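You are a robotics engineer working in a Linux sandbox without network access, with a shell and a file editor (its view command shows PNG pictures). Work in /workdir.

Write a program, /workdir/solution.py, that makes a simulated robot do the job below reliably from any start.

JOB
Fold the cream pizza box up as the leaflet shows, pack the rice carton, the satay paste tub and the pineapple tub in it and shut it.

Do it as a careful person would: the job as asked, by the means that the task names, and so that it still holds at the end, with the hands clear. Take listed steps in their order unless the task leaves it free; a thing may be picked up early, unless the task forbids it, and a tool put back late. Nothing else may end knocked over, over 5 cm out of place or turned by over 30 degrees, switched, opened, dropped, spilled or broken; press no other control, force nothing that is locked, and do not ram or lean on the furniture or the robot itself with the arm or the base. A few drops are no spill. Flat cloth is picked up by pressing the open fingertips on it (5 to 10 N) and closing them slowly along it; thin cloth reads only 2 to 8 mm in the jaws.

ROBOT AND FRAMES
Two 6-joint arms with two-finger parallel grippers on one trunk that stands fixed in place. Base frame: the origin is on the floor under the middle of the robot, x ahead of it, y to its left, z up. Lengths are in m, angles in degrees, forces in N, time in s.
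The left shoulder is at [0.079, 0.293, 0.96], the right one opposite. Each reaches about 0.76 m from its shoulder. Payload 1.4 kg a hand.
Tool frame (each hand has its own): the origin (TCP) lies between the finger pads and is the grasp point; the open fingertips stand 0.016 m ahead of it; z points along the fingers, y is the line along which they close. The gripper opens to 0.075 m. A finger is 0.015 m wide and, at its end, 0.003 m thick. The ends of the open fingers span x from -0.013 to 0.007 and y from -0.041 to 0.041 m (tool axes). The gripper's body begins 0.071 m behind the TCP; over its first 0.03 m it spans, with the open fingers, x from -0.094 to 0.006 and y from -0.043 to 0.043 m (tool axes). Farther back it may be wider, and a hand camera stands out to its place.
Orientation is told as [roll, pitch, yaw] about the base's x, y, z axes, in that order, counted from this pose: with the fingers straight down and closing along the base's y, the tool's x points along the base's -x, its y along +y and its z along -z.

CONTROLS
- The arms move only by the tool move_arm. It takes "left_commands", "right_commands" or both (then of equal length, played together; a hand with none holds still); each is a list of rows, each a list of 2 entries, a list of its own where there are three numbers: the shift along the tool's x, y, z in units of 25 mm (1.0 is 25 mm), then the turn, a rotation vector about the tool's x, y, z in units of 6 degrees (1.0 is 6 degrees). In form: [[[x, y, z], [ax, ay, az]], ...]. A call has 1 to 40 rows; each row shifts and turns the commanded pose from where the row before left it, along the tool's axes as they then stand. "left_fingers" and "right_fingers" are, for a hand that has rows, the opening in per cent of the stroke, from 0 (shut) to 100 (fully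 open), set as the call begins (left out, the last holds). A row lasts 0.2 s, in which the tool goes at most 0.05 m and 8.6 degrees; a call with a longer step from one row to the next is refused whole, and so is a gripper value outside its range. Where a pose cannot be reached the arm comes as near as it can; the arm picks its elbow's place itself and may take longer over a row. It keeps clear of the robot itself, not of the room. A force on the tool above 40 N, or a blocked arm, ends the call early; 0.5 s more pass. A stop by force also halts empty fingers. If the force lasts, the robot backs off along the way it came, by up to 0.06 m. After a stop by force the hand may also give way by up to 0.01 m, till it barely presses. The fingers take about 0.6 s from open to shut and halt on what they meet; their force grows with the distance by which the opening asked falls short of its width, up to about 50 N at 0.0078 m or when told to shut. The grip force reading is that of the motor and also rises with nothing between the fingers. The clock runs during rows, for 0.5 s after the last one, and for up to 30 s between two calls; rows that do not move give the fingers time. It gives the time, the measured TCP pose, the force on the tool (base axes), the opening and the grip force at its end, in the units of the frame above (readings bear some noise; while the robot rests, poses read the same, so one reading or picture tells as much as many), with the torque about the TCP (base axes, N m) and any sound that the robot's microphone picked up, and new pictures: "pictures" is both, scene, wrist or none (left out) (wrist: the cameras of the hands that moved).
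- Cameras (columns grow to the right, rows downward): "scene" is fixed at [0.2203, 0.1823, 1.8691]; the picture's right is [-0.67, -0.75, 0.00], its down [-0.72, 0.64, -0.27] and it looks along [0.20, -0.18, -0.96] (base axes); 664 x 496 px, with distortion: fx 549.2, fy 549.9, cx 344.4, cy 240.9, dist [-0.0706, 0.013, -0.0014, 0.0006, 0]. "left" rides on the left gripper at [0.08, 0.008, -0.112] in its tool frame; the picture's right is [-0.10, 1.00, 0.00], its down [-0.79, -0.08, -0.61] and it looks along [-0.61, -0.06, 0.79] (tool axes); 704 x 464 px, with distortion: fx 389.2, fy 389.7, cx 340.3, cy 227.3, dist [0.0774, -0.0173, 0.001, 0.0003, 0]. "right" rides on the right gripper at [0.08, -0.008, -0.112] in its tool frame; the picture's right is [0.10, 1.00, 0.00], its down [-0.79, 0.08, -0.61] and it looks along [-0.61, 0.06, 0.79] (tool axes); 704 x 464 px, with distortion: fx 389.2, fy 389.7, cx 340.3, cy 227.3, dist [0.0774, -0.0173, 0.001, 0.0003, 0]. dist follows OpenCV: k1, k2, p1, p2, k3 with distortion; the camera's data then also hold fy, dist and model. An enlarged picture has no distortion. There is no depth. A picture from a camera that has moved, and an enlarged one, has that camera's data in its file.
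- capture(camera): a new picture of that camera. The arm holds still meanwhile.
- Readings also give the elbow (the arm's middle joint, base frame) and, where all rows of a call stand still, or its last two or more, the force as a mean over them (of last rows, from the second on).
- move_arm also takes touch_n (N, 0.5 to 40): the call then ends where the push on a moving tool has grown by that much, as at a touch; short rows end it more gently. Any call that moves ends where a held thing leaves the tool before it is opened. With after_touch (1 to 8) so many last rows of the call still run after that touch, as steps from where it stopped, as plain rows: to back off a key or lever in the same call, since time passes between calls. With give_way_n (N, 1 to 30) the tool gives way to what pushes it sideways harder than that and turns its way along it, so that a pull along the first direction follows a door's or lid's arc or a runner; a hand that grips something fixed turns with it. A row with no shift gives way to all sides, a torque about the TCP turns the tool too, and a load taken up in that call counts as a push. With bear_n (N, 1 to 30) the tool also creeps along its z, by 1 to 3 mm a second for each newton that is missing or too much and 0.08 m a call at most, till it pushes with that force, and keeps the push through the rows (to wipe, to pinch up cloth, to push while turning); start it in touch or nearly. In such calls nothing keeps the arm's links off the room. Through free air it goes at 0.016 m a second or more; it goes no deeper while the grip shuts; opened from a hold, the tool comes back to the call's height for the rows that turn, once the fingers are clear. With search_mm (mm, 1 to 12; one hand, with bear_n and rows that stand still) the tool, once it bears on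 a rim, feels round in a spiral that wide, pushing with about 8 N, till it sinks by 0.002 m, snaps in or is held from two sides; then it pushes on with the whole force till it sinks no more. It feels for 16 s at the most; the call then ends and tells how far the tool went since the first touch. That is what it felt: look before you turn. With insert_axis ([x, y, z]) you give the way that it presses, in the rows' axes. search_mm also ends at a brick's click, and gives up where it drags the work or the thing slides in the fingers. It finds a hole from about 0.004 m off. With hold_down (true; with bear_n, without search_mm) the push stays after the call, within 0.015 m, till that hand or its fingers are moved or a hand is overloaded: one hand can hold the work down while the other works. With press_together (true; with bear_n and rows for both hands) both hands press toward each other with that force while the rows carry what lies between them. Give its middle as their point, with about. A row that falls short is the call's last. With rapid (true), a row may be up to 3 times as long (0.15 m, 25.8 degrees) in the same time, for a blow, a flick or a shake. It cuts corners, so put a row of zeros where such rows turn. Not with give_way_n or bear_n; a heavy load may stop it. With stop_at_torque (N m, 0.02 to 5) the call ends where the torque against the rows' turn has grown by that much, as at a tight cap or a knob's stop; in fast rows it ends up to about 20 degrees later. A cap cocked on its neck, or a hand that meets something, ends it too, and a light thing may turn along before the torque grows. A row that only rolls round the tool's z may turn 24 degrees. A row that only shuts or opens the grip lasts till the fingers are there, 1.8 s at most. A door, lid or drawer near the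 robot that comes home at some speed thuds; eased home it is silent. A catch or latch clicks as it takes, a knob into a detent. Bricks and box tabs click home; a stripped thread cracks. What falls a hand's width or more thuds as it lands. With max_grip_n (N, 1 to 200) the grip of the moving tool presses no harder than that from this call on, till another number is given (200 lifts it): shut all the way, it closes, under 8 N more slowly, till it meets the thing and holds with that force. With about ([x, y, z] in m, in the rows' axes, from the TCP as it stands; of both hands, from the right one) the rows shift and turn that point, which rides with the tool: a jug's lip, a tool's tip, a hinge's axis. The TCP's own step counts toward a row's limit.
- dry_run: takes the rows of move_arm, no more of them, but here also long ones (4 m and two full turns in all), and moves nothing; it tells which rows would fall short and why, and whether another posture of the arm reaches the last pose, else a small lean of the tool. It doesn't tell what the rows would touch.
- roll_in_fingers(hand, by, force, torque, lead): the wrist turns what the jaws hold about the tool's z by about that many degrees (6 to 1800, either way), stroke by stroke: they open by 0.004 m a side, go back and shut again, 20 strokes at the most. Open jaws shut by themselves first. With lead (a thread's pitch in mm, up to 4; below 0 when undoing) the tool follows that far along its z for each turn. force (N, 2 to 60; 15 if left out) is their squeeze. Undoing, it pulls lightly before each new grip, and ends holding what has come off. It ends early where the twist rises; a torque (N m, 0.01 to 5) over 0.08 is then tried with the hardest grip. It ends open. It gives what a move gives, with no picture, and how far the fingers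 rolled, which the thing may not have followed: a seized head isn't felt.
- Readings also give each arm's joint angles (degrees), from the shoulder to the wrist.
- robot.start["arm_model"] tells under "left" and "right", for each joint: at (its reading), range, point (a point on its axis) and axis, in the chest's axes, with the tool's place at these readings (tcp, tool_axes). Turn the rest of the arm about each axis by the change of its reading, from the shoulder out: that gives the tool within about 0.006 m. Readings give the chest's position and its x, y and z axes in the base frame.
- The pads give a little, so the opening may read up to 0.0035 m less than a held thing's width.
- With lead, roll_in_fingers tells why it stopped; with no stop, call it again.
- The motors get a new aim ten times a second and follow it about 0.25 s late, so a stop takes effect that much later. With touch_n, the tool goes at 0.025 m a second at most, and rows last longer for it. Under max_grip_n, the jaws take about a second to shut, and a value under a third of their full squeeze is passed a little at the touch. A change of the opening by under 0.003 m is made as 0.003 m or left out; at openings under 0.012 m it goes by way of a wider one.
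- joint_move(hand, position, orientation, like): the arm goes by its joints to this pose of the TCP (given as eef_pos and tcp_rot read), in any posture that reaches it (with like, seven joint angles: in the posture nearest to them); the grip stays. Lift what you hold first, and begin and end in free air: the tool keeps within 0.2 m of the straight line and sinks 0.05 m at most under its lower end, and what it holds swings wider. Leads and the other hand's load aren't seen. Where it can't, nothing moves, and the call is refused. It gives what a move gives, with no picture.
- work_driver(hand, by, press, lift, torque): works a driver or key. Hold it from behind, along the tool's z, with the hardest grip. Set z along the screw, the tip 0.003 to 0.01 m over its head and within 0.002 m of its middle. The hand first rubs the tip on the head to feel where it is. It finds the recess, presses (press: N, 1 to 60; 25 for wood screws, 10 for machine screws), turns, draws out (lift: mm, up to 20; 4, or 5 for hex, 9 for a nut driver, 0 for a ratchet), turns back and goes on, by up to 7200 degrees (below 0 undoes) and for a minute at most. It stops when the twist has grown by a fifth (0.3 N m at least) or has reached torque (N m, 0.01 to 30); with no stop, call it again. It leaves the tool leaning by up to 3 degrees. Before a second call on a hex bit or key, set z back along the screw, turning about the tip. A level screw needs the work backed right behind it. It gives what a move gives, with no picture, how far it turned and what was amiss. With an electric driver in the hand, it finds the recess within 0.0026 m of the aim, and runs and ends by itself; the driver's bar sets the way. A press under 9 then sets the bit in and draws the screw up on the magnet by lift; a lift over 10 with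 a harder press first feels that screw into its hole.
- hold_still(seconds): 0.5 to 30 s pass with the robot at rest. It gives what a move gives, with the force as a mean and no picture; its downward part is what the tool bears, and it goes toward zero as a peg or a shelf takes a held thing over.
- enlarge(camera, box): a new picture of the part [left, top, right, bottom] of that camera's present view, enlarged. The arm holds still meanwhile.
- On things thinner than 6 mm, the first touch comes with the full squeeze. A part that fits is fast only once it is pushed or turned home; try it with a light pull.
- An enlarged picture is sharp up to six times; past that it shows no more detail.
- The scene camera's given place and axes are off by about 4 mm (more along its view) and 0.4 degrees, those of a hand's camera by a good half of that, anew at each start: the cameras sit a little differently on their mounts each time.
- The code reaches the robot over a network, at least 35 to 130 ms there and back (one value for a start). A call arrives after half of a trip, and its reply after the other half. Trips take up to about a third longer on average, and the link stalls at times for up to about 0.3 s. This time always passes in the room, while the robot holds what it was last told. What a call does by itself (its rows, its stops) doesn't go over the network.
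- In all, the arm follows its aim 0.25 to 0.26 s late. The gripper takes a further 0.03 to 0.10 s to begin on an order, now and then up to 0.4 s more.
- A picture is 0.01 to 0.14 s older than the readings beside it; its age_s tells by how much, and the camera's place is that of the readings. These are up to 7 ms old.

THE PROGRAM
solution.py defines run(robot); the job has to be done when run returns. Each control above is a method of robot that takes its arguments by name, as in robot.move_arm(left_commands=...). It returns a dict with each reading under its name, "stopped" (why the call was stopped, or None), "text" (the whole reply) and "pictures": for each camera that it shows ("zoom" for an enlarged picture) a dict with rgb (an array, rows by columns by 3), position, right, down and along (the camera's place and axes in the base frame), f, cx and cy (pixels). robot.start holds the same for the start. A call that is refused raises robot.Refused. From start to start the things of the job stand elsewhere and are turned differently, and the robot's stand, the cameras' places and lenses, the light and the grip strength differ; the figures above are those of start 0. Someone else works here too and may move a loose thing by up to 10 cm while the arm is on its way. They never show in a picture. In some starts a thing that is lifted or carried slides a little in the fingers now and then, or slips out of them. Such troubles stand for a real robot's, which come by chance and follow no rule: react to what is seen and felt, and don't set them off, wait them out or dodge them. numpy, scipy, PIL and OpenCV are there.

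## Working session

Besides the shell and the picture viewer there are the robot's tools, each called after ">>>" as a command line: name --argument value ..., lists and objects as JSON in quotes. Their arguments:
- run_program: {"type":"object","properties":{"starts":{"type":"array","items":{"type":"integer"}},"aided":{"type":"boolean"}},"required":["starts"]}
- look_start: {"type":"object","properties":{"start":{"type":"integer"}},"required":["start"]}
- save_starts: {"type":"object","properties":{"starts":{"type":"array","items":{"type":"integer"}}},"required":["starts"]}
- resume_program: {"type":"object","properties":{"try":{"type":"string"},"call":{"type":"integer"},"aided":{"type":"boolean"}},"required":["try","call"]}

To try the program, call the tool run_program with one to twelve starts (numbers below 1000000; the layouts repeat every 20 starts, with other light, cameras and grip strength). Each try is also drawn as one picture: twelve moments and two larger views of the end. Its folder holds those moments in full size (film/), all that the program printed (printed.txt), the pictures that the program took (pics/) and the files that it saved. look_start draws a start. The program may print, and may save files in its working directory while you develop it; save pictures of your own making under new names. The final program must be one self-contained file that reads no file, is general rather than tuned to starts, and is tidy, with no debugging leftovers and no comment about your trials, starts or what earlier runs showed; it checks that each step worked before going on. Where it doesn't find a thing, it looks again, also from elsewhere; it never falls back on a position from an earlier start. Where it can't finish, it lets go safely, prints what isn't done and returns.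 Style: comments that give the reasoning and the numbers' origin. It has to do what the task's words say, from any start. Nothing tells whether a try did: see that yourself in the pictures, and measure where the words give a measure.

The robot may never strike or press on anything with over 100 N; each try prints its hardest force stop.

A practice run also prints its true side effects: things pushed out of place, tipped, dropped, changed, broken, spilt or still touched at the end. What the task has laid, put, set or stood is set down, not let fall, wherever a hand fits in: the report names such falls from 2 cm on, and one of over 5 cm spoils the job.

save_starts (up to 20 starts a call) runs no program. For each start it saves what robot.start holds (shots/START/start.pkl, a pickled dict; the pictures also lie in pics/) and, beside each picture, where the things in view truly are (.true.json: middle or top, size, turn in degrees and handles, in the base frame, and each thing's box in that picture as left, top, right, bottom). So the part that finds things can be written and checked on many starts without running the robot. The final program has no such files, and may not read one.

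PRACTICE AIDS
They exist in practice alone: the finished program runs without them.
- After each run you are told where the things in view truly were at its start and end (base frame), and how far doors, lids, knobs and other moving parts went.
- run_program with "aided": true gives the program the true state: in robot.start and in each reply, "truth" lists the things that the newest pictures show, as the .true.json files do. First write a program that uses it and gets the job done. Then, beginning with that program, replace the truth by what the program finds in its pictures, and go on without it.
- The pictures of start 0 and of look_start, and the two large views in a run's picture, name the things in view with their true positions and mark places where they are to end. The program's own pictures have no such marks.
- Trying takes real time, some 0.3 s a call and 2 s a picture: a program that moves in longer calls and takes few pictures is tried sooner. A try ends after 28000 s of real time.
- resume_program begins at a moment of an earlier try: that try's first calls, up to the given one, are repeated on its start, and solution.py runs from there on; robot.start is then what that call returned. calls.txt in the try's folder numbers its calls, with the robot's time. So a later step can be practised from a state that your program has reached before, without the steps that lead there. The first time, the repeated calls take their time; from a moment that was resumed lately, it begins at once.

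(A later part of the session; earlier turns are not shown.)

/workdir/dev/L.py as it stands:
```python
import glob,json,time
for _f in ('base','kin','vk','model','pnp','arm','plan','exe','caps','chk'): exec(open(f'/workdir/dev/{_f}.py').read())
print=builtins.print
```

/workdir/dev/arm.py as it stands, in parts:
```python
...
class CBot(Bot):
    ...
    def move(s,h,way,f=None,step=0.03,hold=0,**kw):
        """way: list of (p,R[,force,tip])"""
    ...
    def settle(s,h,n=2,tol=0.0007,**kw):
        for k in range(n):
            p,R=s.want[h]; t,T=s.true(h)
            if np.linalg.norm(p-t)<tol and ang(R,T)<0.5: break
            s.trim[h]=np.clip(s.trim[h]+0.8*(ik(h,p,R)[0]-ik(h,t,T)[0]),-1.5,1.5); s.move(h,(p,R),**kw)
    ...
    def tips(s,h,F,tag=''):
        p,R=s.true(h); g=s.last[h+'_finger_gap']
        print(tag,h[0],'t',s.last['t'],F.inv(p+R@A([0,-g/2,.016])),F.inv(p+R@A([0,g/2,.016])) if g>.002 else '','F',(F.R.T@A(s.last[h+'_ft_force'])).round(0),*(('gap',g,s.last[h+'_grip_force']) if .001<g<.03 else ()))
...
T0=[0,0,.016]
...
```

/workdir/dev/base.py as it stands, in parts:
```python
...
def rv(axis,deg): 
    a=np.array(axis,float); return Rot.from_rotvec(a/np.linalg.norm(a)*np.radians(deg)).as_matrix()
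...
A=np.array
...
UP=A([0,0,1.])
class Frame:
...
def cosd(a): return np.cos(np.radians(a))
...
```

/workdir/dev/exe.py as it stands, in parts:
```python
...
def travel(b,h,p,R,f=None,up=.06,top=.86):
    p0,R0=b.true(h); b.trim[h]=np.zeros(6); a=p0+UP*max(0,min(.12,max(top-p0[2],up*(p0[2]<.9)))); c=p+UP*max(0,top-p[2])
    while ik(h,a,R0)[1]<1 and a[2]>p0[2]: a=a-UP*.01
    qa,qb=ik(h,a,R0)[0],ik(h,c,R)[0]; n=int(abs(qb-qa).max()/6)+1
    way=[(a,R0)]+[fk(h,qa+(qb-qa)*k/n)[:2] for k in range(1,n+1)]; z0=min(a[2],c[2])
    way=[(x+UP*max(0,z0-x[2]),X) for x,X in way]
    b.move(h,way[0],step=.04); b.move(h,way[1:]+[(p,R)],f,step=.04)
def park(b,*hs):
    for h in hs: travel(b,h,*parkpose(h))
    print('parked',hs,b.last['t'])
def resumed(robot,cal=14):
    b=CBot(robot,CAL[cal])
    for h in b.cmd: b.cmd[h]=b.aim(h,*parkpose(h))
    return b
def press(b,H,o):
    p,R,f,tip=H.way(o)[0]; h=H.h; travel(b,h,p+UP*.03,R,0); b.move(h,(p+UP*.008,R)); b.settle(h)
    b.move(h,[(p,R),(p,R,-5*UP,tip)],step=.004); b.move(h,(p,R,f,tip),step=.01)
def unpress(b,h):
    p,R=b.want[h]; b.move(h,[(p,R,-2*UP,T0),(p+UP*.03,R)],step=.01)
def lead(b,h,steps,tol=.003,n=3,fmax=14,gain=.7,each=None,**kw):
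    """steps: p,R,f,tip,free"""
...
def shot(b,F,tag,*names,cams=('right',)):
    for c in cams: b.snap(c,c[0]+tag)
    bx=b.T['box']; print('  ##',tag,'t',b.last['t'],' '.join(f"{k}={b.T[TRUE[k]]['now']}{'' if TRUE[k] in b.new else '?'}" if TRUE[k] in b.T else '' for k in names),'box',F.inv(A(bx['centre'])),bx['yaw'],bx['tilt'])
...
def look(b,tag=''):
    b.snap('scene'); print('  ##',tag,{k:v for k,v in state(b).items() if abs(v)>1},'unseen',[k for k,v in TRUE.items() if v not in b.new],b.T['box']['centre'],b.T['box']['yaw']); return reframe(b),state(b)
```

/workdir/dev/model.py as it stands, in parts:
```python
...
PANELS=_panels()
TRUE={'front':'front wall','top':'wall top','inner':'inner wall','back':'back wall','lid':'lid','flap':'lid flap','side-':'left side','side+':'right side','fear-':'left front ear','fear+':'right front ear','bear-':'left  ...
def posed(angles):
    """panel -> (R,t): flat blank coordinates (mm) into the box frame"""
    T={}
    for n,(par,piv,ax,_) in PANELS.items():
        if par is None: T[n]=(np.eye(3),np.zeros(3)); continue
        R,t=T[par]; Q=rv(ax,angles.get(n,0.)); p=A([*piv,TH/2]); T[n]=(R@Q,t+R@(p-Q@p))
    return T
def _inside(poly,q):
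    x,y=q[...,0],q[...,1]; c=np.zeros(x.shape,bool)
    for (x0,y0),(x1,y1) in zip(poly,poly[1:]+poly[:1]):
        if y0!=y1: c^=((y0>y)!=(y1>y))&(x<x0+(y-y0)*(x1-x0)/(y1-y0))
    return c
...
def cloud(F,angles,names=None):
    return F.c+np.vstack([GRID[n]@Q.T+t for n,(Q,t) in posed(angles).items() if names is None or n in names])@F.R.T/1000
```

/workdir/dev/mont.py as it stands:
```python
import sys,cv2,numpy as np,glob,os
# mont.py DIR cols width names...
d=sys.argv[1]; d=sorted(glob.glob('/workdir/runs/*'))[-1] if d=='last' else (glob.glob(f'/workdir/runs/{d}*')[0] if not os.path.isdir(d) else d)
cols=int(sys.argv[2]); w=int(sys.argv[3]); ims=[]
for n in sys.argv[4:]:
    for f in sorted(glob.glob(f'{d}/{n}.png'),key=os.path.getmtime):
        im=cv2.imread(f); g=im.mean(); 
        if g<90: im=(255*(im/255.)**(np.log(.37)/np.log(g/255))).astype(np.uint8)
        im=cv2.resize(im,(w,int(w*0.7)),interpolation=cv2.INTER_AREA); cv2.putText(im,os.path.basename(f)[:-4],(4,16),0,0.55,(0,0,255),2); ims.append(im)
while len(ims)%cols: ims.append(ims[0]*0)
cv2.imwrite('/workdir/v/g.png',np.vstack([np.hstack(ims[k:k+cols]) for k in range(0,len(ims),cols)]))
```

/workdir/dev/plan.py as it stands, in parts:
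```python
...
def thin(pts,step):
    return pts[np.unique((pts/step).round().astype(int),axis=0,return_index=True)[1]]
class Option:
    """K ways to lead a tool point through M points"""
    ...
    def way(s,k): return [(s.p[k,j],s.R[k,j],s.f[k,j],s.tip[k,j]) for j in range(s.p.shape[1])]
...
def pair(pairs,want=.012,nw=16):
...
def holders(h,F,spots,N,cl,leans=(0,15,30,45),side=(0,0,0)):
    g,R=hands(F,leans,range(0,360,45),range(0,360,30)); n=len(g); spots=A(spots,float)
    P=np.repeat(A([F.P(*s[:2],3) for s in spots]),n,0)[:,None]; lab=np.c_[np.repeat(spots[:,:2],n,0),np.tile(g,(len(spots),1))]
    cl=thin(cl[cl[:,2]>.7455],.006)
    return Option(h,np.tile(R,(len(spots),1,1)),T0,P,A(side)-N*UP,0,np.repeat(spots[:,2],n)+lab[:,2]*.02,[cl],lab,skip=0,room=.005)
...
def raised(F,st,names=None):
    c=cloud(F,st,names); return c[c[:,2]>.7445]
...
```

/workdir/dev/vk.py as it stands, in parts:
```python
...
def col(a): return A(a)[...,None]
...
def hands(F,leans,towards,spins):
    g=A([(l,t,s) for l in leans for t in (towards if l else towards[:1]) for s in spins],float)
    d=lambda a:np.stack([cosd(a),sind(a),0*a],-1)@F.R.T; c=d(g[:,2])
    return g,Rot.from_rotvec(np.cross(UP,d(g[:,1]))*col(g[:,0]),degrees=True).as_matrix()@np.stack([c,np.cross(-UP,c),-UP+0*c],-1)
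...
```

>>> resume_program --try "038_start14" --call 69 --aided true

```text
start 14: the program ran to its end; ended at 270 s after 132 calls; force stops 0; side effects: none; picture: runs/039_start14/film.png
truly, at the start (base frame, m): cream pizza box middle [0.385, 0.036, 0.742], turned -4.0 degrees; rice carton middle [0.541, -0.269, 0.764], turned -99.0 degrees; cream pizza box inside top [0.385, 0.038, 0.743], turned -4.0 degrees; satay paste tub middle [0.37, -0.243, 0.765], turned -99.0 degrees; pineapple tub middle [0.454, -0.256, 0.765], turned -99.0 degrees; cream pizza box left side middle [0.281, 0.043, 0.742], turned to -0.0 degrees (shut 90.0, open 0.0); cream pizza box left back ear middle [0.288, 0.151, 0.742], turned to -0.0 degrees (shut 90.0, open 0.0); rice kit board middle [0.454, -0.256, 0.744], turned -99.0 degrees; cream pizza box back wall middle [0.392, 0.145, 0.742], turned to -0.0 degrees (shut 90.0, open 0.0); cream pizza box inner wall middle [0.374, -0.124, 0.742], turned to 0.0 degrees (shut 90.0, open 0.0); cream pizza box wall top middle [0.376, -0.099, 0.742], turned to 0.0 degrees (shut 90.0, open 0.0); cream pizza box left front ear middle [0.274, -0.069, 0.742], turned to -0.0 degrees (shut 90.0, open 0.0); cream pizza box front wall middle [0.377, -0.073, 0.742], turned to -0.0 degrees (shut 90.0, open 0.0); cream pizza box right side middle [0.489, 0.029, 0.742], turned to -0.0 degrees (shut 90.0, open 0.0); cream pizza box left lid wing middle [0.305, 0.258, 0.741], turned to 0.0 degrees (shut 90.0, open 0.0); cream pizza box right back ear middle [0.496, 0.137, 0.742], turned to -0.0 degrees (shut 90.0, open 0.0)
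truly, at the end (base frame, m): cream pizza box middle [0.385, 0.035, 0.741], turned -3.0 degrees; rice carton middle [0.541, -0.269, 0.764], turned -99.0 degrees; cream pizza box inside top [0.386, 0.036, 0.743], turned -3.0 degrees; satay paste tub middle [0.37, -0.243, 0.765], turned -99.0 degrees; pineapple tub middle [0.454, -0.256, 0.765], turned -99.0 degrees; cream pizza box lid flap middle [0.403, 0.347, 0.742], turned to 0.0 degrees (shut 90.0, open 0.0); cream pizza box left lid wing middle [0.304, 0.256, 0.742], turned to 1.3 degrees (shut 90.0, open 0.0); cream pizza box lid middle [0.398, 0.247, 0.742], turned to -0.5 degrees (shut 90.0, open 0.0); rice kit board middle [0.454, -0.256, 0.744], turned -99.0 degrees; cream pizza box left back ear middle [0.297, 0.145, 0.764], turned to -31.5 degrees (shut 90.0, open 0.0); cream pizza box right lid wing middle [0.492, 0.245, 0.742], turned to 1.2 degrees (shut 90.0, open 0.0); cream pizza box back wall middle [0.392, 0.144, 0.742], turned to 0.4 degrees (shut 90.0, open 0.0); cream pizza box inner wall middle [0.376, -0.126, 0.742], turned to -0.0 degrees (shut 90.0, open 0.0); cream pizza box right back ear middle [0.476, 0.138, 0.764], turned to -0.6 degrees (shut 90.0, open 0.0); cream pizza box left front ear middle [0.283, -0.067, 0.764], turned to -31.4 degrees (shut 90.0, open 0.0); cream pizza box wall top middle [0.378, -0.1, 0.742], turned to -0.0 degrees (shut 90.0, open 0.0)
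truly, parts that move: cream pizza box left side turns from 90 (shut) to 0 (open) degrees: -0 at the start, -0.1 to 152.3 on the way, 89.4 at the end; cream pizza box left back ear turns from 90 (shut) to 0 (open) degrees: -0 at the start, -48.2 to 0.8 on the way, -31.5 at the end; cream pizza box back wall turns from 90 (shut) to 0 (open) degrees: -0 at the start, -0 to 15.3 on the way, 0.4 at the end; cream pizza box inner wall turns from 90 (shut) to 0 (open) degrees: 0 at the start, 0 to 0 on the way, -0 at the end; cream pizza box wall top turns from 90 (shut) to 0 (open) degrees: 0 at the start, 0 to 0 on the way, -0 at the end; cream pizza box left front ear turns from 90 (shut) to 0 (open) degrees: -0 at the start, -48.2 to -0 on the way, -31.4 at the end; cream pizza box front wall turns from 90 (shut) to 0 (open) degrees: -0 at the start, -0 to 1.8 on the way, 0.3 at the end; cream pizza box right side turns from 90 (shut) to 0 (open) degrees: -0 at the start, -0 to 140.4 on the way, 82.4 at the end
```

```bash
cd /workdir; dev/lg | tail -70
```

```text
  ##  {'wing-': 1.4, 'wing+': 1.4} unseen ['front', 'side-', 'side+', 'fear+'] [0.384, 0.035, 0.741] -4.0
PLAN right [  8.  30.   0.   1. -45.] cost 3.4 m 19 off 64 | hold left [ 15.  40.  15. 180. 240.] cost 3.6 m 32 off 71 | apart 13
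 l t 129.5 [14.7 42.9  1.4]  F [-3.  2. 24.]
 r t 139.5 [120.7 -41.3   1.1] [ 76.1 -41.3   8.2] F [ 2. -2.  1.]
13 2 r t 142.3 [119.5 -40.2   8.7] [ 74.6 -40.1  15.3] F [ 5. -1. -1.]
  ## side+0 t 142.3 side+=21.9 fear+=0.0 bear+=0.6 box [1.  0.1 1. ] -4.0 0
25 0 r t 143.2 [119.6 -40.4   8. ] [ 74.4 -40.5  13.7] F [ 8. -0. -0.]
37 2 r t 145.8 [116.8 -40.8  13.5] [ 71.6 -40.9  19.4] F [ 7.  0. -2.]
  ## side+2 t 145.8 side+=28.0 fear+=0.0 bear+=0.6 box [1.  0.1 1. ] -4.0 0
49 1 r t 147.6 [110.  -40.4  22.3] [ 64.8 -40.2  28.1] F [ 5. -3. -1.]
61 2 r t 150.1 [101.  -40.6  30. ] [ 55.9 -40.5  36.2] F [ 7. -1.  2.]
  ## side+4 t 150.1 side+=57.9 fear+=0.0 bear+=0.6 box [0. 0. 1.] -4.0 0
73 2 r t 152.8 [ 83.4 -39.4  31.7] [ 38.6 -39.5  39.1] F [ 3. -2.  1.]
85 2 r t 155.3 [ 78.1 -39.3  32.6] [ 33.1 -39.6  39.4] F [ 6.  0. -2.]
  ## side+6 t 155.3 side+=91.7 fear+=0.0 bear+=0.6 box [0. 0. 1.] -4.0 0
97 2 r t 157.9 [ 68.4 -41.5  36.5] [ 23.8 -41.4  44.1] F [ 3.  1. -1.]
109 2 r t 160.4 [ 65.5 -41.8  36.1] [ 20.6 -41.8  42.8] F [ 4.  0. -0.]
  ## side+8 t 160.4 side+=113.3 fear+=0.0 bear+=0.6 box [0. 0. 1.] -4.0 0
121 1 r t 162.2 [ 61.7 -41.8  34.2] [ 16.9 -41.6  40.4] F [5. 1. 0.]
133 0 r t 163.1 [ 56.7 -41.4  30.1] [ 11.9 -41.3  36.2] F [3. 1. 3.]
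  ## side+10 t 163.1 side+=131.4 fear+=-0.7 bear+=-0.3 box [0. 0. 1.] -4.0 0
145 2 r t 165.7 [ 56.1 -40.4  25.9] [ 11.2 -40.2  31.1] F [ 3. -0.  5.]
157 2 r t 168.2 [ 56.9 -38.7  20.9] [ 12.  -38.6  25.6] F [ 2. -3.  8.]
  ## side+12 t 168.2 side+=137.1 fear+=-5.2 bear+=-5.2 box [0. 0. 1.] -4.0 0
169 2 r t 170.9 [ 60.8 -35.5  16.1] [ 15.6 -35.5  19.9] F [ 7. -0. 10.]
176 2 r t 173.4 [ 59.5 -35.7  14.2] [ 14.3 -35.7  18.4] F [ 5. -2. 14.]
  ## side+14 t 173.4 side+=140.4 fear+=-12.4 bear+=-12.4 box [0. 0. 1.] -4.0 0
 r t 175.0 [ 76.5 -38.8   5.7] [ 31.  -38.7   6.8] F [5. 1. 7.]
  ## side+down t 175.0 side+=100.8 box [0. 0. 1.] -4.0 0
  ## side+rel t 179.8 side+=82.5 fear+=-0.6 bear+=-0.6 box [0. 0. 1.] -4.0 0
parked ('right',) 185.8
parked ('left',) 193.5
  ##  {'side-': 15.1, 'side+': 82.5, 'wing-': 1.3, 'wing+': 1.3} unseen ['front', 'side-', 'side+', 'fear+'] [0.384, 0.035, 0.741] -4.0
PLAN right [  8.   0.   0.  -1. -45.] cost 2.2 m 42 off 43 | hold left [-15.  40.  45.  90. 180.] cost 5.1 m 44 off 99 | apart 18
 l t 205.4 [-20.   41.6  -1.7]  F [ 5. -0. 22.]
 r t 218.3 [-76.6 -43.4   9.7] [-121.4  -43.7    2.4] F [-6. -3.  2.]
15 2 r t 221.2 [-73.8 -43.8  14.1] [-118.8  -43.8    7.7] F [-7. -0.  1.]
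  ## side-0 t 221.2 side-=24.5 fear-=0.0 bear-=0.7 box [0. 0. 1.] -4.0 0
27 0 r t 222.2 [-73.9 -44.   12.9] [-119.   -44.     6.7] F [-7.  0.  3.]
39 2 r t 224.7 [-70.4 -44.7  17.5] [-115.7  -44.6   12.1] F [-8. -3.  0.]
  ## side-2 t 224.7 side-=31.1 fear-=0.0 bear-=0.7 box [0. 0. 1.] -4.0 0
51 2 r t 227.3 [-60.6 -45.2  28.1] [-105.9  -45.2   21.9] F [-8.  1.  1.]
63 2 r t 229.8 [-45.3 -46.6  35.6] [-90.1 -46.5  28.2] F [-5. -0.  1.]
  ## side-4 t 229.8 side-=70.9 fear-=0.0 bear-=0.7 box [2.  0.1 1. ] -3.0 0
75 2 r t 232.5 [-37.3 -45.7  36.9] [-82.1 -45.6  29.6] F [-5. -2. -2.]
87 2 r t 235.0 [-36.4 -44.8  40.6] [-81.4 -44.9  34.4] F [-4. -0. -3.]
  ## side-6 t 235.0 side-=83.4 fear-=0.0 bear-=0.7 box [2.  0.1 1. ] -3.0 0
99 0 r t 236.0 [-29.3 -44.8  42.4] [-74.3 -44.7  36.1] F [-5. -1. -3.]
111 0 r t 236.8 [-24.2 -45.   40.5] [-69.2 -45.1  34.5] F [-5. -1.  1.]
  ## side-8 t 236.8 side-=104.6 fear-=0.0 bear-=0.7 box [2.  0.1 1. ] -3.0 0
123 1 r t 238.6 [-16.  -44.9  37.4] [-61.  -44.8  31.6] F [-4.  1.  1.]
135 0 r t 239.4 [-10.8 -45.1  33.1] [-55.6 -45.   27.2] F [-4. -2.  3.]
  ## side-10 t 239.4 side-=132.1 fear-=-0.3 bear-=-0.4 box [2.  0.1 1. ] -3.0 0
147 2 r t 242.1 [ -7.1 -45.1  28.6] [-51.9 -45.3  22.7] F [-7. -2. 10.]
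159 2 r t 244.6 [ -6.4 -45.   26.6] [-51.3 -45.1  20.8] F [-4. -1. 12.]
  ## side-12 t 244.6 side-=143.8 fear-=-21.2 bear-=-21.2 box [2.  0.1 1. ] -3.0 0
176 2 r t 247.4 [ -6.4 -44.8  23.9] [-51.1 -44.9  18.3] F [-2. -1. 17.]
 r t 248.5 [ -6.6 -44.4  21.6] [-51.2 -44.6  16.1] F [-1. -0. 16.]
  ## side-down t 248.5 side-=152.3 box [2.  0.1 1. ] -3.0 0
  ## side-rel t 252.7 side-=89.5 fear-=-31.4 bear-=-31.5 box [2.  0.1 1. ] -3.0 0
parked ('right',) 260.7
parked ('left',) 269.6
  ##  {'side-': 89.4, 'side+': 82.4, 'fear-': -31.4, 'bear-': -31.5, 'wing-': 1.3, 'wing+': 1.2} unseen ['front', 'side-', 'side+', 'fear+'] [0.385, 0.035, 0.741] -3.0
```

```bash
cd /workdir; cat >> dev/plan.py <<'E'
def _edge(a,b,n): return np.linspace(a,b,n)
FPTS=np.vstack([_edge((x0,s*3,16),(x1,s*y1,z1),34) for s in (-1,1) for x0,x1,y1,z1 in ((6,7,25,-52),(-6,-94,20,-35),(0,-30,25,-52))]+[_edge((-6,0,16),(-94,0,-35),34)])/1000
def touch_path(F,st,n,spot,angles,R):
    """where the shut fingers' tip has to be to bear on panel n's outer face at spot"""
    P=[]; offs=[]; N=[]; poly=PANELS[n][3]; X=(FPTS-T0)@np.swapaxes(R,-1,-2)@F.R*1000
    for j,a in enumerate(angles):
        Q,t=posed({**st,n:a})[n]; sp=A(spot,float); sp=sp[j] if sp.ndim==2 else sp; Y=(X if X.ndim==3 else X[:,j])@Q+[*sp,0]
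        off=np.where(_inside(poly,Y),Y[...,2],0).max(-1); offs.append(off); N.append(F.R@Q[:,2])
        P.append(F.P(*(Q@[*sp,0]+t))-col(off)*N[-1]/1000)
    return np.stack(P,1),np.stack(offs,1),A(N)
def hold_spots(kind):
    if kind=='f': return [(x,y,abs(y-60)*.005+abs(x)*.01) for x in (-35,0,35) for y in (20,60,108)]
    return [(x,y,abs(y+40)*.005+abs(x)*.01) for x in (-35,0,35) for y in (-10,-45,-110)]
def plan_ear(F,st,n,top=158,N=11):
    s=1 if n[-1]=='+' else -1; e=-1 if n[0]=='f' else 1; a0=min(st.get(n,0),60)-22; angs=np.linspace(a0,top,int((top-a0)/20)+2); pairs=[]
    g,R=hands(F,(0,15,30,45),range(0,360,30),range(0,360,20)); P,off,Nn=touch_path(F,st,n,(s*108,e*115),angs,R)
    ok=off.max(1)<17; g,R,P,off=g[ok],R[ok],P[ok],off[ok]
    others=thin(raised(F,st,[k for k in PANELS if k!=n]),.006); cl=np.vstack([others]+[cloud(F,{**st,n:a},[n]) for a in (60,110,150)])
    for h in ('right','left'):
        W=Option(h,R,T0,P,Nn*1.5,0,off.mean(1)*.15+g[:,0]*.01,[others]*len(angs),g,skip=0,room=.003); W.angles=angs
        pairs.append((W,holders(OTHER[h],F,hold_spots(n[0]),N,cl,leans=(0,20,40))))
    return pair(pairs)
E
cat >> dev/exe.py <<'E'
def fold_ear(b,F,st,n):
    W,w,H,o=plan_ear(F,st,n); h=W.h; way=W.way(w); press(b,H,o); p,R,f,tip=way[0]
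    travel(b,h,p+UP*.04,R,0); b.move(h,(p,R)); b.settle(h,1)
    def each(i,k): i%3 or shot(b,F,f'{n}{i}',n,'side'+n[-1],cams=(h,))
    lead(b,h,[x+((0,0,0),) for x in way[1:]],n=2,each=each); b.r.hold_still(seconds=5); b.tips(h,F); shot(b,F,n+'top',n,'side'+n[-1],cams=(h,))
    back=[x[:2] for x,a in zip(way,W.angles) if a>60][::-1]; b.move(h,back+[(back[-1][0]+UP*.04,R)],step=.02); shot(b,F,n+'rel',n,'side'+n[-1],cams=(h,))
    park(b,h); unpress(b,H.h); park(b,H.h); st[n]=b.T[TRUE[n]]['now']
E
cat > dev/e22.py <<'E'
def run(robot):
    b=resumed(robot); st={'side-':89.4,'side+':82.4,'fear-':-31.4,'bear-':-31.5}
    for n in ('fear+','fear-','bear+','bear-'):
        F,_=look(b); fold_ear(b,F,st,n)
    look(b)
E
python3 - <<'E'
exec(open('/workdir/dev/L.py').read())
st={'side-':89.4,'side+':82.4,'fear-':-31.4,'bear-':-31.5}
for c,yaw in (((.385,.036),-4),((.34,.22),0)):
    F=Frame(c,yaw); print(c,yaw)
    for n in ('fear+','fear-','bear+','bear-'):
        t=time.time()
        try: plan_ear(F,st,n)
        except SystemError as e: print(e)
        print(round(time.time()-t,1))
E
dev/call 039 269.6; dev/mk e22
```

```text
(0.385, 0.036) -4
PLAN right [ 30. 240. 200.] cost 2.3 m 47 off 12 | hold left [  0.  60.   0.   0. 210.] cost 0.9 m 47 off 29 | apart 60
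0.9
PLAN right [ 30. 240. 240.] cost 2.5 m 30 off 14 | hold left [  0.  60.   0.   0. 150.] cost 0.8 m 41 off 26 | apart 40
0.9
PLAN left [ 30.  90. 260.] cost 1.7 m 29 off 10 | hold right [  0. -45.   0.   0. 150.] cost 1.1 m 35 off 37 | apart 31
0.8
PLAN left [ 30. 120. 120.] cost 2.4 m 22 off 14 | hold right [  0. -45.   0.   0. 240.] cost 1.0 m 23 off 32 | apart 13
1.0
(0.34, 0.22) 0
PLAN right [ 30. 240. 200.] cost 2.3 m 20 off 12 | hold left [  0.  60.   0.   0. 150.] cost 0.4 m 53 off 14 | apart 26
1.0
no plan right [18, 5, 5, 0, 0] | left [1836, 1166, 947, 847, 524] | left [18, 16, 16, 3, 1] | right [1836, 87, 54, 44, 13]
0.2
PLAN left [ 15.  60. 260.] cost 1.6 m 30 off 11 | hold right [ -35. -110.    0.    0.  150.] cost 2.0 m 22 off 44 | apart 28
0.5
no plan right [29, 0, 0, 0, 0] | left [1836, 1129, 940, 847, 508] | left [29, 12, 12, 0, 0] | right [1836, 384, 340, 282, 183]
0.2
200 269.6 s move_arm
```

>>> resume_program --try "039_start14" --call 200 --aided true

```text
start 14: the program ran to its end; ended at 495 s after 172 calls; force stops 0; side effects: none; picture: runs/040_start14/film.png
truly, at the start (base frame, m): cream pizza box middle [0.385, 0.036, 0.742], turned -4.0 degrees; rice carton middle [0.541, -0.269, 0.764], turned -99.0 degrees; cream pizza box inside top [0.385, 0.038, 0.743], turned -4.0 degrees; satay paste tub middle [0.37, -0.243, 0.765], turned -99.0 degrees; pineapple tub middle [0.454, -0.256, 0.765], turned -99.0 degrees; cream pizza box left side middle [0.281, 0.043, 0.742], turned to -0.0 degrees (shut 90.0, open 0.0); cream pizza box left back ear middle [0.288, 0.151, 0.742], turned to -0.0 degrees (shut 90.0, open 0.0); rice kit board middle [0.454, -0.256, 0.744], turned -99.0 degrees; cream pizza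 box back wall middle [0.392, 0.145, 0.742], turned to -0.0 degrees (shut 90.0, open 0.0); cream pizza box inner wall middle [0.374, -0.124, 0.742], turned to 0.0 degrees (shut 90.0, open 0.0); cream pizza box wall top middle [0.376, -0.099, 0.742], turned to 0.0 degrees (shut 90.0, open 0.0); cream pizza box left front ear middle [0.274, -0.069, 0.742], turned to -0.0 degrees (shut 90.0, open 0.0); cream pizza box front wall middle [0.377, -0.073, 0.742], turned to -0.0 degrees (shut 90.0, open 0.0); cream pizza box right side middle [0.489, 0.029, 0.742], turned to -0.0 degrees (shut 90.0, open 0.0); cream pizza box left lid wing middle [0.305, 0.258, 0.741], turned to 0.0 degrees (shut 90.0, open 0.0); cream pizza box right back ear middle [0.496, 0.137, 0.742], turned to -0.0 degrees (shut 90.0, open 0.0)
truly, at the end (base frame, m): cream pizza box middle [0.417, 0.03, 0.741], turned 2.0 degrees; rice carton middle [0.541, -0.269, 0.764], turned -99.0 degrees; cream pizza box inside top [0.416, 0.031, 0.743], turned 2.0 degrees; satay paste tub middle [0.37, -0.243, 0.765], turned -99.0 degrees; pineapple tub middle [0.454, -0.256, 0.765], turned -99.0 degrees; cream pizza box lid flap middle [0.403, 0.342, 0.741], turned to 0.0 degrees (shut 90.0, open 0.0); cream pizza box left lid wing middle [0.313, 0.242, 0.742], turned to 1.1 degrees (shut 90.0, open 0.0); cream pizza box lid middle [0.407, 0.243, 0.742], turned to -0.2 degrees (shut 90.0, open 0.0); rice kit board middle [0.454, -0.256, 0.744], turned -99.0 degrees; cream pizza box right lid wing middle [0.501, 0.25, 0.742], turned to 1.0 degrees (shut 90.0, open 0.0); cream pizza box left back ear middle [0.352, 0.109, 0.768], turned to 93.5 degrees (shut 90.0, open 0.0); cream pizza box back wall middle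 [0.412, 0.139, 0.742], turned to 0.2 degrees (shut 90.0, open 0.0); cream pizza box left front ear middle [0.337, -0.086, 0.764], turned to 3.9 degrees (shut 90.0, open 0.0); cream pizza box inner wall middle [0.423, -0.131, 0.742], turned to 1.1 degrees (shut 90.0, open 0.0); cream pizza box right back ear middle [0.475, 0.116, 0.77], turned to 88.9 degrees (shut 90.0, open 0.0); cream pizza box wall top middle [0.422, -0.105, 0.742], turned to 0.6 degrees (shut 90.0, open 0.0)
truly, parts that move: cream pizza box left side turns from 90 (shut) to 0 (open) degrees: -0 at the start, -0 to 152.3 on the way, 78.9 at the end; cream pizza box left back ear turns from 90 (shut) to 0 (open) degrees: -0 at the start, -48.2 to 158.5 on the way, 93.5 at the end; cream pizza box back wall turns from 90 (shut) to 0 (open) degrees: -0 at the start, -0.1 to 1.3 on the way, 0.2 at the end; cream pizza box inner wall turns from 90 (shut) to 0 (open) degrees: 0 at the start, 0 to 2 on the way, 1.1 at the end; cream pizza box wall top turns from 90 (shut) to 0 (open) degrees: 0 at the start, 0 to 1.5 on the way, 0.6 at the end; cream pizza box left front ear turns from 90 (shut) to 0 (open) degrees: -0 at the start, -48.2 to 22.3 on the way, 3.9 at the end; cream pizza box front wall turns from 90 (shut) to 0 (open) degrees: -0 at the start, -4.3 to 1.1 on the way, 0.1 at the end; cream pizza box right side turns from 90 (shut) to 0 (open) degrees: -0 at the start, -0 to 140.4 on the way, 75.2 at the end
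```

```bash
cd /workdir; dev/lg | tail -70; python3 dev/mont.py last 4 480 '*top' '*rel'
```

```text
  ##  {'fear-': -31.4, 'bear-': -31.5, 'wing-': 1.3, 'wing+': 1.2} unseen ['front', 'side-', 'side+', 'fear+'] [0.385, 0.035, 0.741] -3.0
PLAN right [ 30. 240. 200.] cost 2.3 m 46 off 12 | hold left [  0.  60.   0.   0. 210.] cost 0.9 m 48 off 29 | apart 59
  ## fear+0 t 289.3 fear+=3.7 side+=85.3 box [0. 0. 1.] -3.0 0
  ## fear+3 t 294.4 fear+=30.2 side+=93.8 box [0. 0. 1.] -3.0 0
  ## fear+6 t 297.0 fear+=91.0 side+=90.4 box [0. 0. 1.] -3.0 0
  ## fear+9 t 300.5 fear+=142.2 side+=72.7 box [0. 0. 1.] -3.0 0
 r t 300.5 [ 62.7 -60.4  30.3]  F [-2. -0.  1.]
  ## fear+top t 300.5 fear+=142.5 side+=72.7 box [0. 0. 1.] -3.0 0
  ## fear+rel t 308.7 fear+=83.2 side+=72.7 box [0. 0. 1.] -3.0 0
parked ('right',) 314.3
parked ('left',) 321.2
  ##  {'side-': 89.4, 'side+': 72.7, 'fear-': -31.4, 'fear+': 83.2, 'bear-': -31.4, 'wing-': 1.2, 'wing+': 1.2} unseen ['front', 'side-', 'side+', 'fear+'] [0.385, 0.035, 0.742] -3.0
PLAN right [ 30. 240. 240.] cost 2.5 m 30 off 14 | hold left [  0.  60.   0.   0. 150.] cost 0.8 m 41 off 26 | apart 40
  ## fear-0 t 340.8 fear-=-31.4 side-=89.4 box [0. 0. 1.] -3.0 0
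  ## fear-3 t 345.9 fear-=7.5 side-=93.5 box [0. 0. 1.] -3.0 0
  ## fear-6 t 351.2 fear-=22.2 side-=103.2 box [6.8 3.4 3. ] 0.0 1
  ## fear-9 t 356.3 fear-=21.6 side-=103.8 box [17.4 11.9  3. ] 6.0 1
 r t 358.1 [-53.6 -50.9  32.9]  F [-3. -2.  0.]
  ## fear-top t 358.1 fear-=20.1 side-=103.2 box [17.4 11.9  3. ] 6.0 1
  ## fear-rel t 366.3 fear-=4.1 side-=89.6 box [18.4 12.   1. ] 6.0 0
parked ('right',) 373.2
parked ('left',) 379.7
  ##  {'inner': 1.4, 'side-': 89.6, 'side+': 72.7, 'fear-': 4.1, 'fear+': 83.0, 'bear-': -31.4, 'wing-': 1.2, 'wing+': 1.1} unseen ['front', 'side-', 'side+', 'fear+'] [0.403, 0.044, 0.741] 6.0
PLAN left [ 15.  60. 260.] cost 1.6 m 18 off 11 | hold right [   0. -110.    0.    0.  150.] cost 1.3 m 34 off 33 | apart 61
  ## bear+0 t 398.9 bear+=1.4 side+=82.7 box [0. 0. 2.] 6.0 0
  ## bear+3 t 403.4 bear+=34.7 side+=91.9 box [0. 0. 3.] 6.0 1
  ## bear+6 t 407.7 bear+=106.5 side+=78.7 box [-1.   0.1  2. ] 6.0 0
  ## bear+9 t 411.2 bear+=152.2 side+=75.3 box [-1.   0.1  1. ] 6.0 0
 l t 411.2 [67.8 57.9 29.9]  F [-1.  1.  0.]
  ## bear+top t 411.2 bear+=152.1 side+=75.3 box [-1.   0.1  1. ] 6.0 0
  ## bear+rel t 419.3 bear+=89.1 side+=75.2 box [-1.   0.1  1. ] 6.0 0
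parked ('left',) 424.6
parked ('right',) 431.9
  ##  {'inner': 1.3, 'side-': 89.5, 'side+': 75.2, 'fear-': 4.0, 'fear+': 83.0, 'bear-': -31.3, 'bear+': 89.1, 'wing-': 1.1, 'wing+': 1.1} unseen ['front', 'side-', 'side+', 'fear+'] [0.402, 0.044, 0.
PLAN left [ 30. 120. 100.] cost 2.5 m 20 off 14 | hold right [  0. -45.   0.   0. 240.] cost 1.2 m 15 off 36 | apart 19
  ## bear-0 t 455.6 bear-=-30.1 side-=89.5 box [0. 0. 1.] 6.0 0
  ## bear-3 t 459.1 bear-=13.0 side-=90.3 box [0. 0. 1.] 6.0 0
  ## bear-6 t 464.3 bear-=40.8 side-=93.4 box [ 5.7 -3.6  1. ] 3.0 0
  ## bear-9 t 469.5 bear-=141.5 side-=86.7 box [ 13.3 -16.5   1. ] 3.0 0
 l t 471.3 [-58.   55.7  29.9]  F [ 2.  0. -2.]
  ## bear-top t 471.3 bear-=158.5 side-=79.9 box [ 13.5 -15.5   1. ] 3.0 0
  ## bear-rel t 479.3 bear-=93.5 side-=78.9 box [ 13.5 -15.5   1. ] 3.0 0
parked ('left',) 485.3
parked ('right',) 494.4
  ##  {'inner': 1.1, 'side-': 78.9, 'side+': 75.2, 'fear-': 3.9, 'fear+': 82.7, 'bear-': 93.5, 'bear+': 88.9, 'wing-': 1.1} unseen ['front', 'side-', 'side+', 'fear+'] [0.417, 0.03, 0.741] 2.0
```

```bash
cd /workdir; python3 - <<'E'
s=open('dev/plan.py').read()
a=s.index("def touch_path"); 
s=s[:a]+'''def touch_path(F,st,n,spot,angles,R):
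    """where the shut fingers' tip has to be to bear on panel n's outer face at spot"""
    P=[]; C=[]; N=[]; poly=PANELS[n][3]; X=(FPTS-T0)@np.swapaxes(R,-1,-2)@F.R*1000
    for j,a in enumerate(angles):
        Q,t=posed({**st,n:a})[n]; sp=A(spot,float); sp=sp[j] if sp.ndim==2 else sp; Y=(X if X.ndim==3 else X[:,j])@Q+[*sp,0]
        c=Y[np.arange(len(Y)),np.where(_inside(poly,Y),Y[...,2],-99).argmax(-1)]; C.append(c); N.append(F.R@Q[:,2])
        P.append(F.P(*(Q@[*sp,0]+t))-c[:,2:]*N[-1]/1000)
    return np.stack(P,1),np.stack(C,1),A(N)
def hold_spots(kind):
    if kind=='f': return [(x,y,abs(y-60)*.005+abs(x)*.01) for x in (-35,0,35) for y in (20,60,108)]
    return [(x,y,abs(y+40)*.005+abs(x)*.01) for x in (-35,0,35) for y in (-10,-45,-110)]
def plan_ear(F,st,n,top=156,N=12):
    s=1 if n[-1]=='+' else -1; e=-1 if n[0]=='f' else 1; a0=min(st.get(n,0),60)-16; angs=np.linspace(a0,top,int((top-a0)/20)+2); pairs=[]
    g,R0=hands(F,(0,12,24,36),range(0,360,30),range(0,360,20)); ks=(0,.3,.6,.9)
    R=np.concatenate([A([rv(UP,s*e*k*(a-70)) for a in angs])[None]@R0[:,None] for k in ks]); g=np.c_[np.tile(g,(len(ks),1)),np.repeat(ks,len(R0))]
    P,C,Nn=touch_path(F,st,n,(s*95,e*124),angs,R); lever=abs(C[...,1])-83.5; tipping=(abs(C[...,0])-81.5)/np.maximum(lever,1)*cosd(angs)
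    cost=np.clip(tipping.max(1)-.35,0,9)*6+np.clip(-tipping.min(1)-.35,0,9)*1.5+C[...,2].mean(1)*.1+g[:,0]*.01+g[:,3]*.5
    ok=(C[...,2].max(1)<22)&(lever.min(1)>20)&(cost<7); g,R,P,cost=np.c_[g,tipping.max(1),tipping.min(1)][ok].round(2),R[ok],P[ok],cost[ok]
    others=thin(raised(F,st,[k for k in PANELS if k!=n]),.006); cl=np.vstack([others]+[cloud(F,{**st,n:a},[n]) for a in (60,110,150)])
    for h in ('right','left'):
        W=Option(h,R,T0,P,Nn*1.5,0,cost,[others]*len(angs),g,skip=0,room=.003); W.angles=angs
        pairs.append((W,holders(OTHER[h],F,hold_spots(n[0]),N,cl,leans=(0,20,40))))
    return pair(pairs)
'''
open('dev/plan.py','w').write(s)
s=open('dev/exe.py').read()
s=s.replace("back+[(back[-1][0]+UP*.04,R)]","back+[(back[-1][0]+UP*.05,back[-1][1])]").replace("travel(b,h,p+UP*.04,R,0); b.move(h,(p,R)); b.settle(h,1)","travel(b,h,p+UP*.05,R,0); b.move(h,(p,R)); b.settle(h,1)")
open('dev/exe.py','w').write(s)
E
python3 - <<'E'
exec(open('/workdir/dev/L.py').read())
st={'side-':84,'side+':84}
for c,yaw in (((.385,.036),-4),((.34,.22),0),((.37,.22),0)):
    F=Frame(c,yaw); print(c,yaw)
    for n in ('fear+','fear-','bear+','bear-'):
        t=time.time()
        try: plan_ear(F,st,n)
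        except SystemError as e: print(e)
        print(round(time.time()-t,1))
E
dev/call 040 321.2
```

```text
(0.385, 0.036) -4
PLAN right [ 36.   240.   140.     0.3    0.44  -0.4 ] cost 2.2 m 17 off 12 | hold left [  0.  60.   0.   0. 210.] cost 0.9 m 47 off 31 | apart 14
1.2
PLAN right [ 24.   270.   140.     0.3    0.55  -0.36] cost 3.8 m 12 off 13 | hold left [  0.  60.   0.   0. 210.] cost 0.9 m 47 off 31 | apart 56
1.1
PLAN left [ 36.   120.   220.     0.3    0.39  -0.4 ] cost 1.8 m 22 off 11 | hold right [   0. -110.    0.    0.  240.] cost 1.2 m 41 off 29 | apart 38
1.2
PLAN left [ 24.   120.   220.     0.3    0.34  -0.34] cost 1.4 m 15 off 14 | hold right [  0. -45.   0.   0. 210.] cost 1.1 m 23 off 35 | apart 29
1.2
(0.34, 0.22) 0
PLAN right [ 36.   240.   200.     0.3    0.73  -1.27] cost 5.6 m 17 off 13 | hold left [  0.  60.   0.   0. 210.] cost 0.5 m 52 off 16 | apart 60
1.2
no plan right [410, 4, 4, 0, 0] | left [1836, 1166, 947, 837, 503] | left [410, 274, 230, 35, 34] | right [1836, 87, 32, 27, 7]
0.4
PLAN left [ 36.   120.   220.     0.3    0.39  -0.4 ] cost 1.8 m 29 off 10 | hold right [ -35. -110.    0.    0.  150.] cost 2.1 m 22 off 48 | apart 73
0.7
PLAN left [ 24.    30.   200.     0.6    0.63  -0.41] cost 3.6 m 32 off 11 | hold right [   0. -110.   20.  270.  210.] cost 2.5 m 27 off 58 | apart 14
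0.7
(0.37, 0.22) 0
PLAN right [ 36.   240.   200.     0.3    0.73  -1.27] cost 8.1 m 6 off 13 | hold left [  0.  60.   0.   0. 210.] cost 0.6 m 57 off 19 | apart 60
1.0
no plan right [410, 4, 4, 0, 0] | left [1836, 1138, 951, 897, 546] | left [410, 240, 217, 94, 93] | right [1836, 63, 13, 13, 4]
0.5
PLAN left [ 36.   120.   220.     0.3    0.39  -0.4 ] cost 1.7 m 18 off 10 | hold right [ -35. -110.    0.    0.  150.] cost 2.4 m 14 off 50 | apart 73
0.7
PLAN left [ 36.    30.   280.     0.6    0.44  -0.38] cost 2.5 m 15 off 10 | hold right [ -35. -110.    0.    0.  150.] cost 2.4 m 14 off 50 | apart 25
0.8
239 321.2 s move_arm
```

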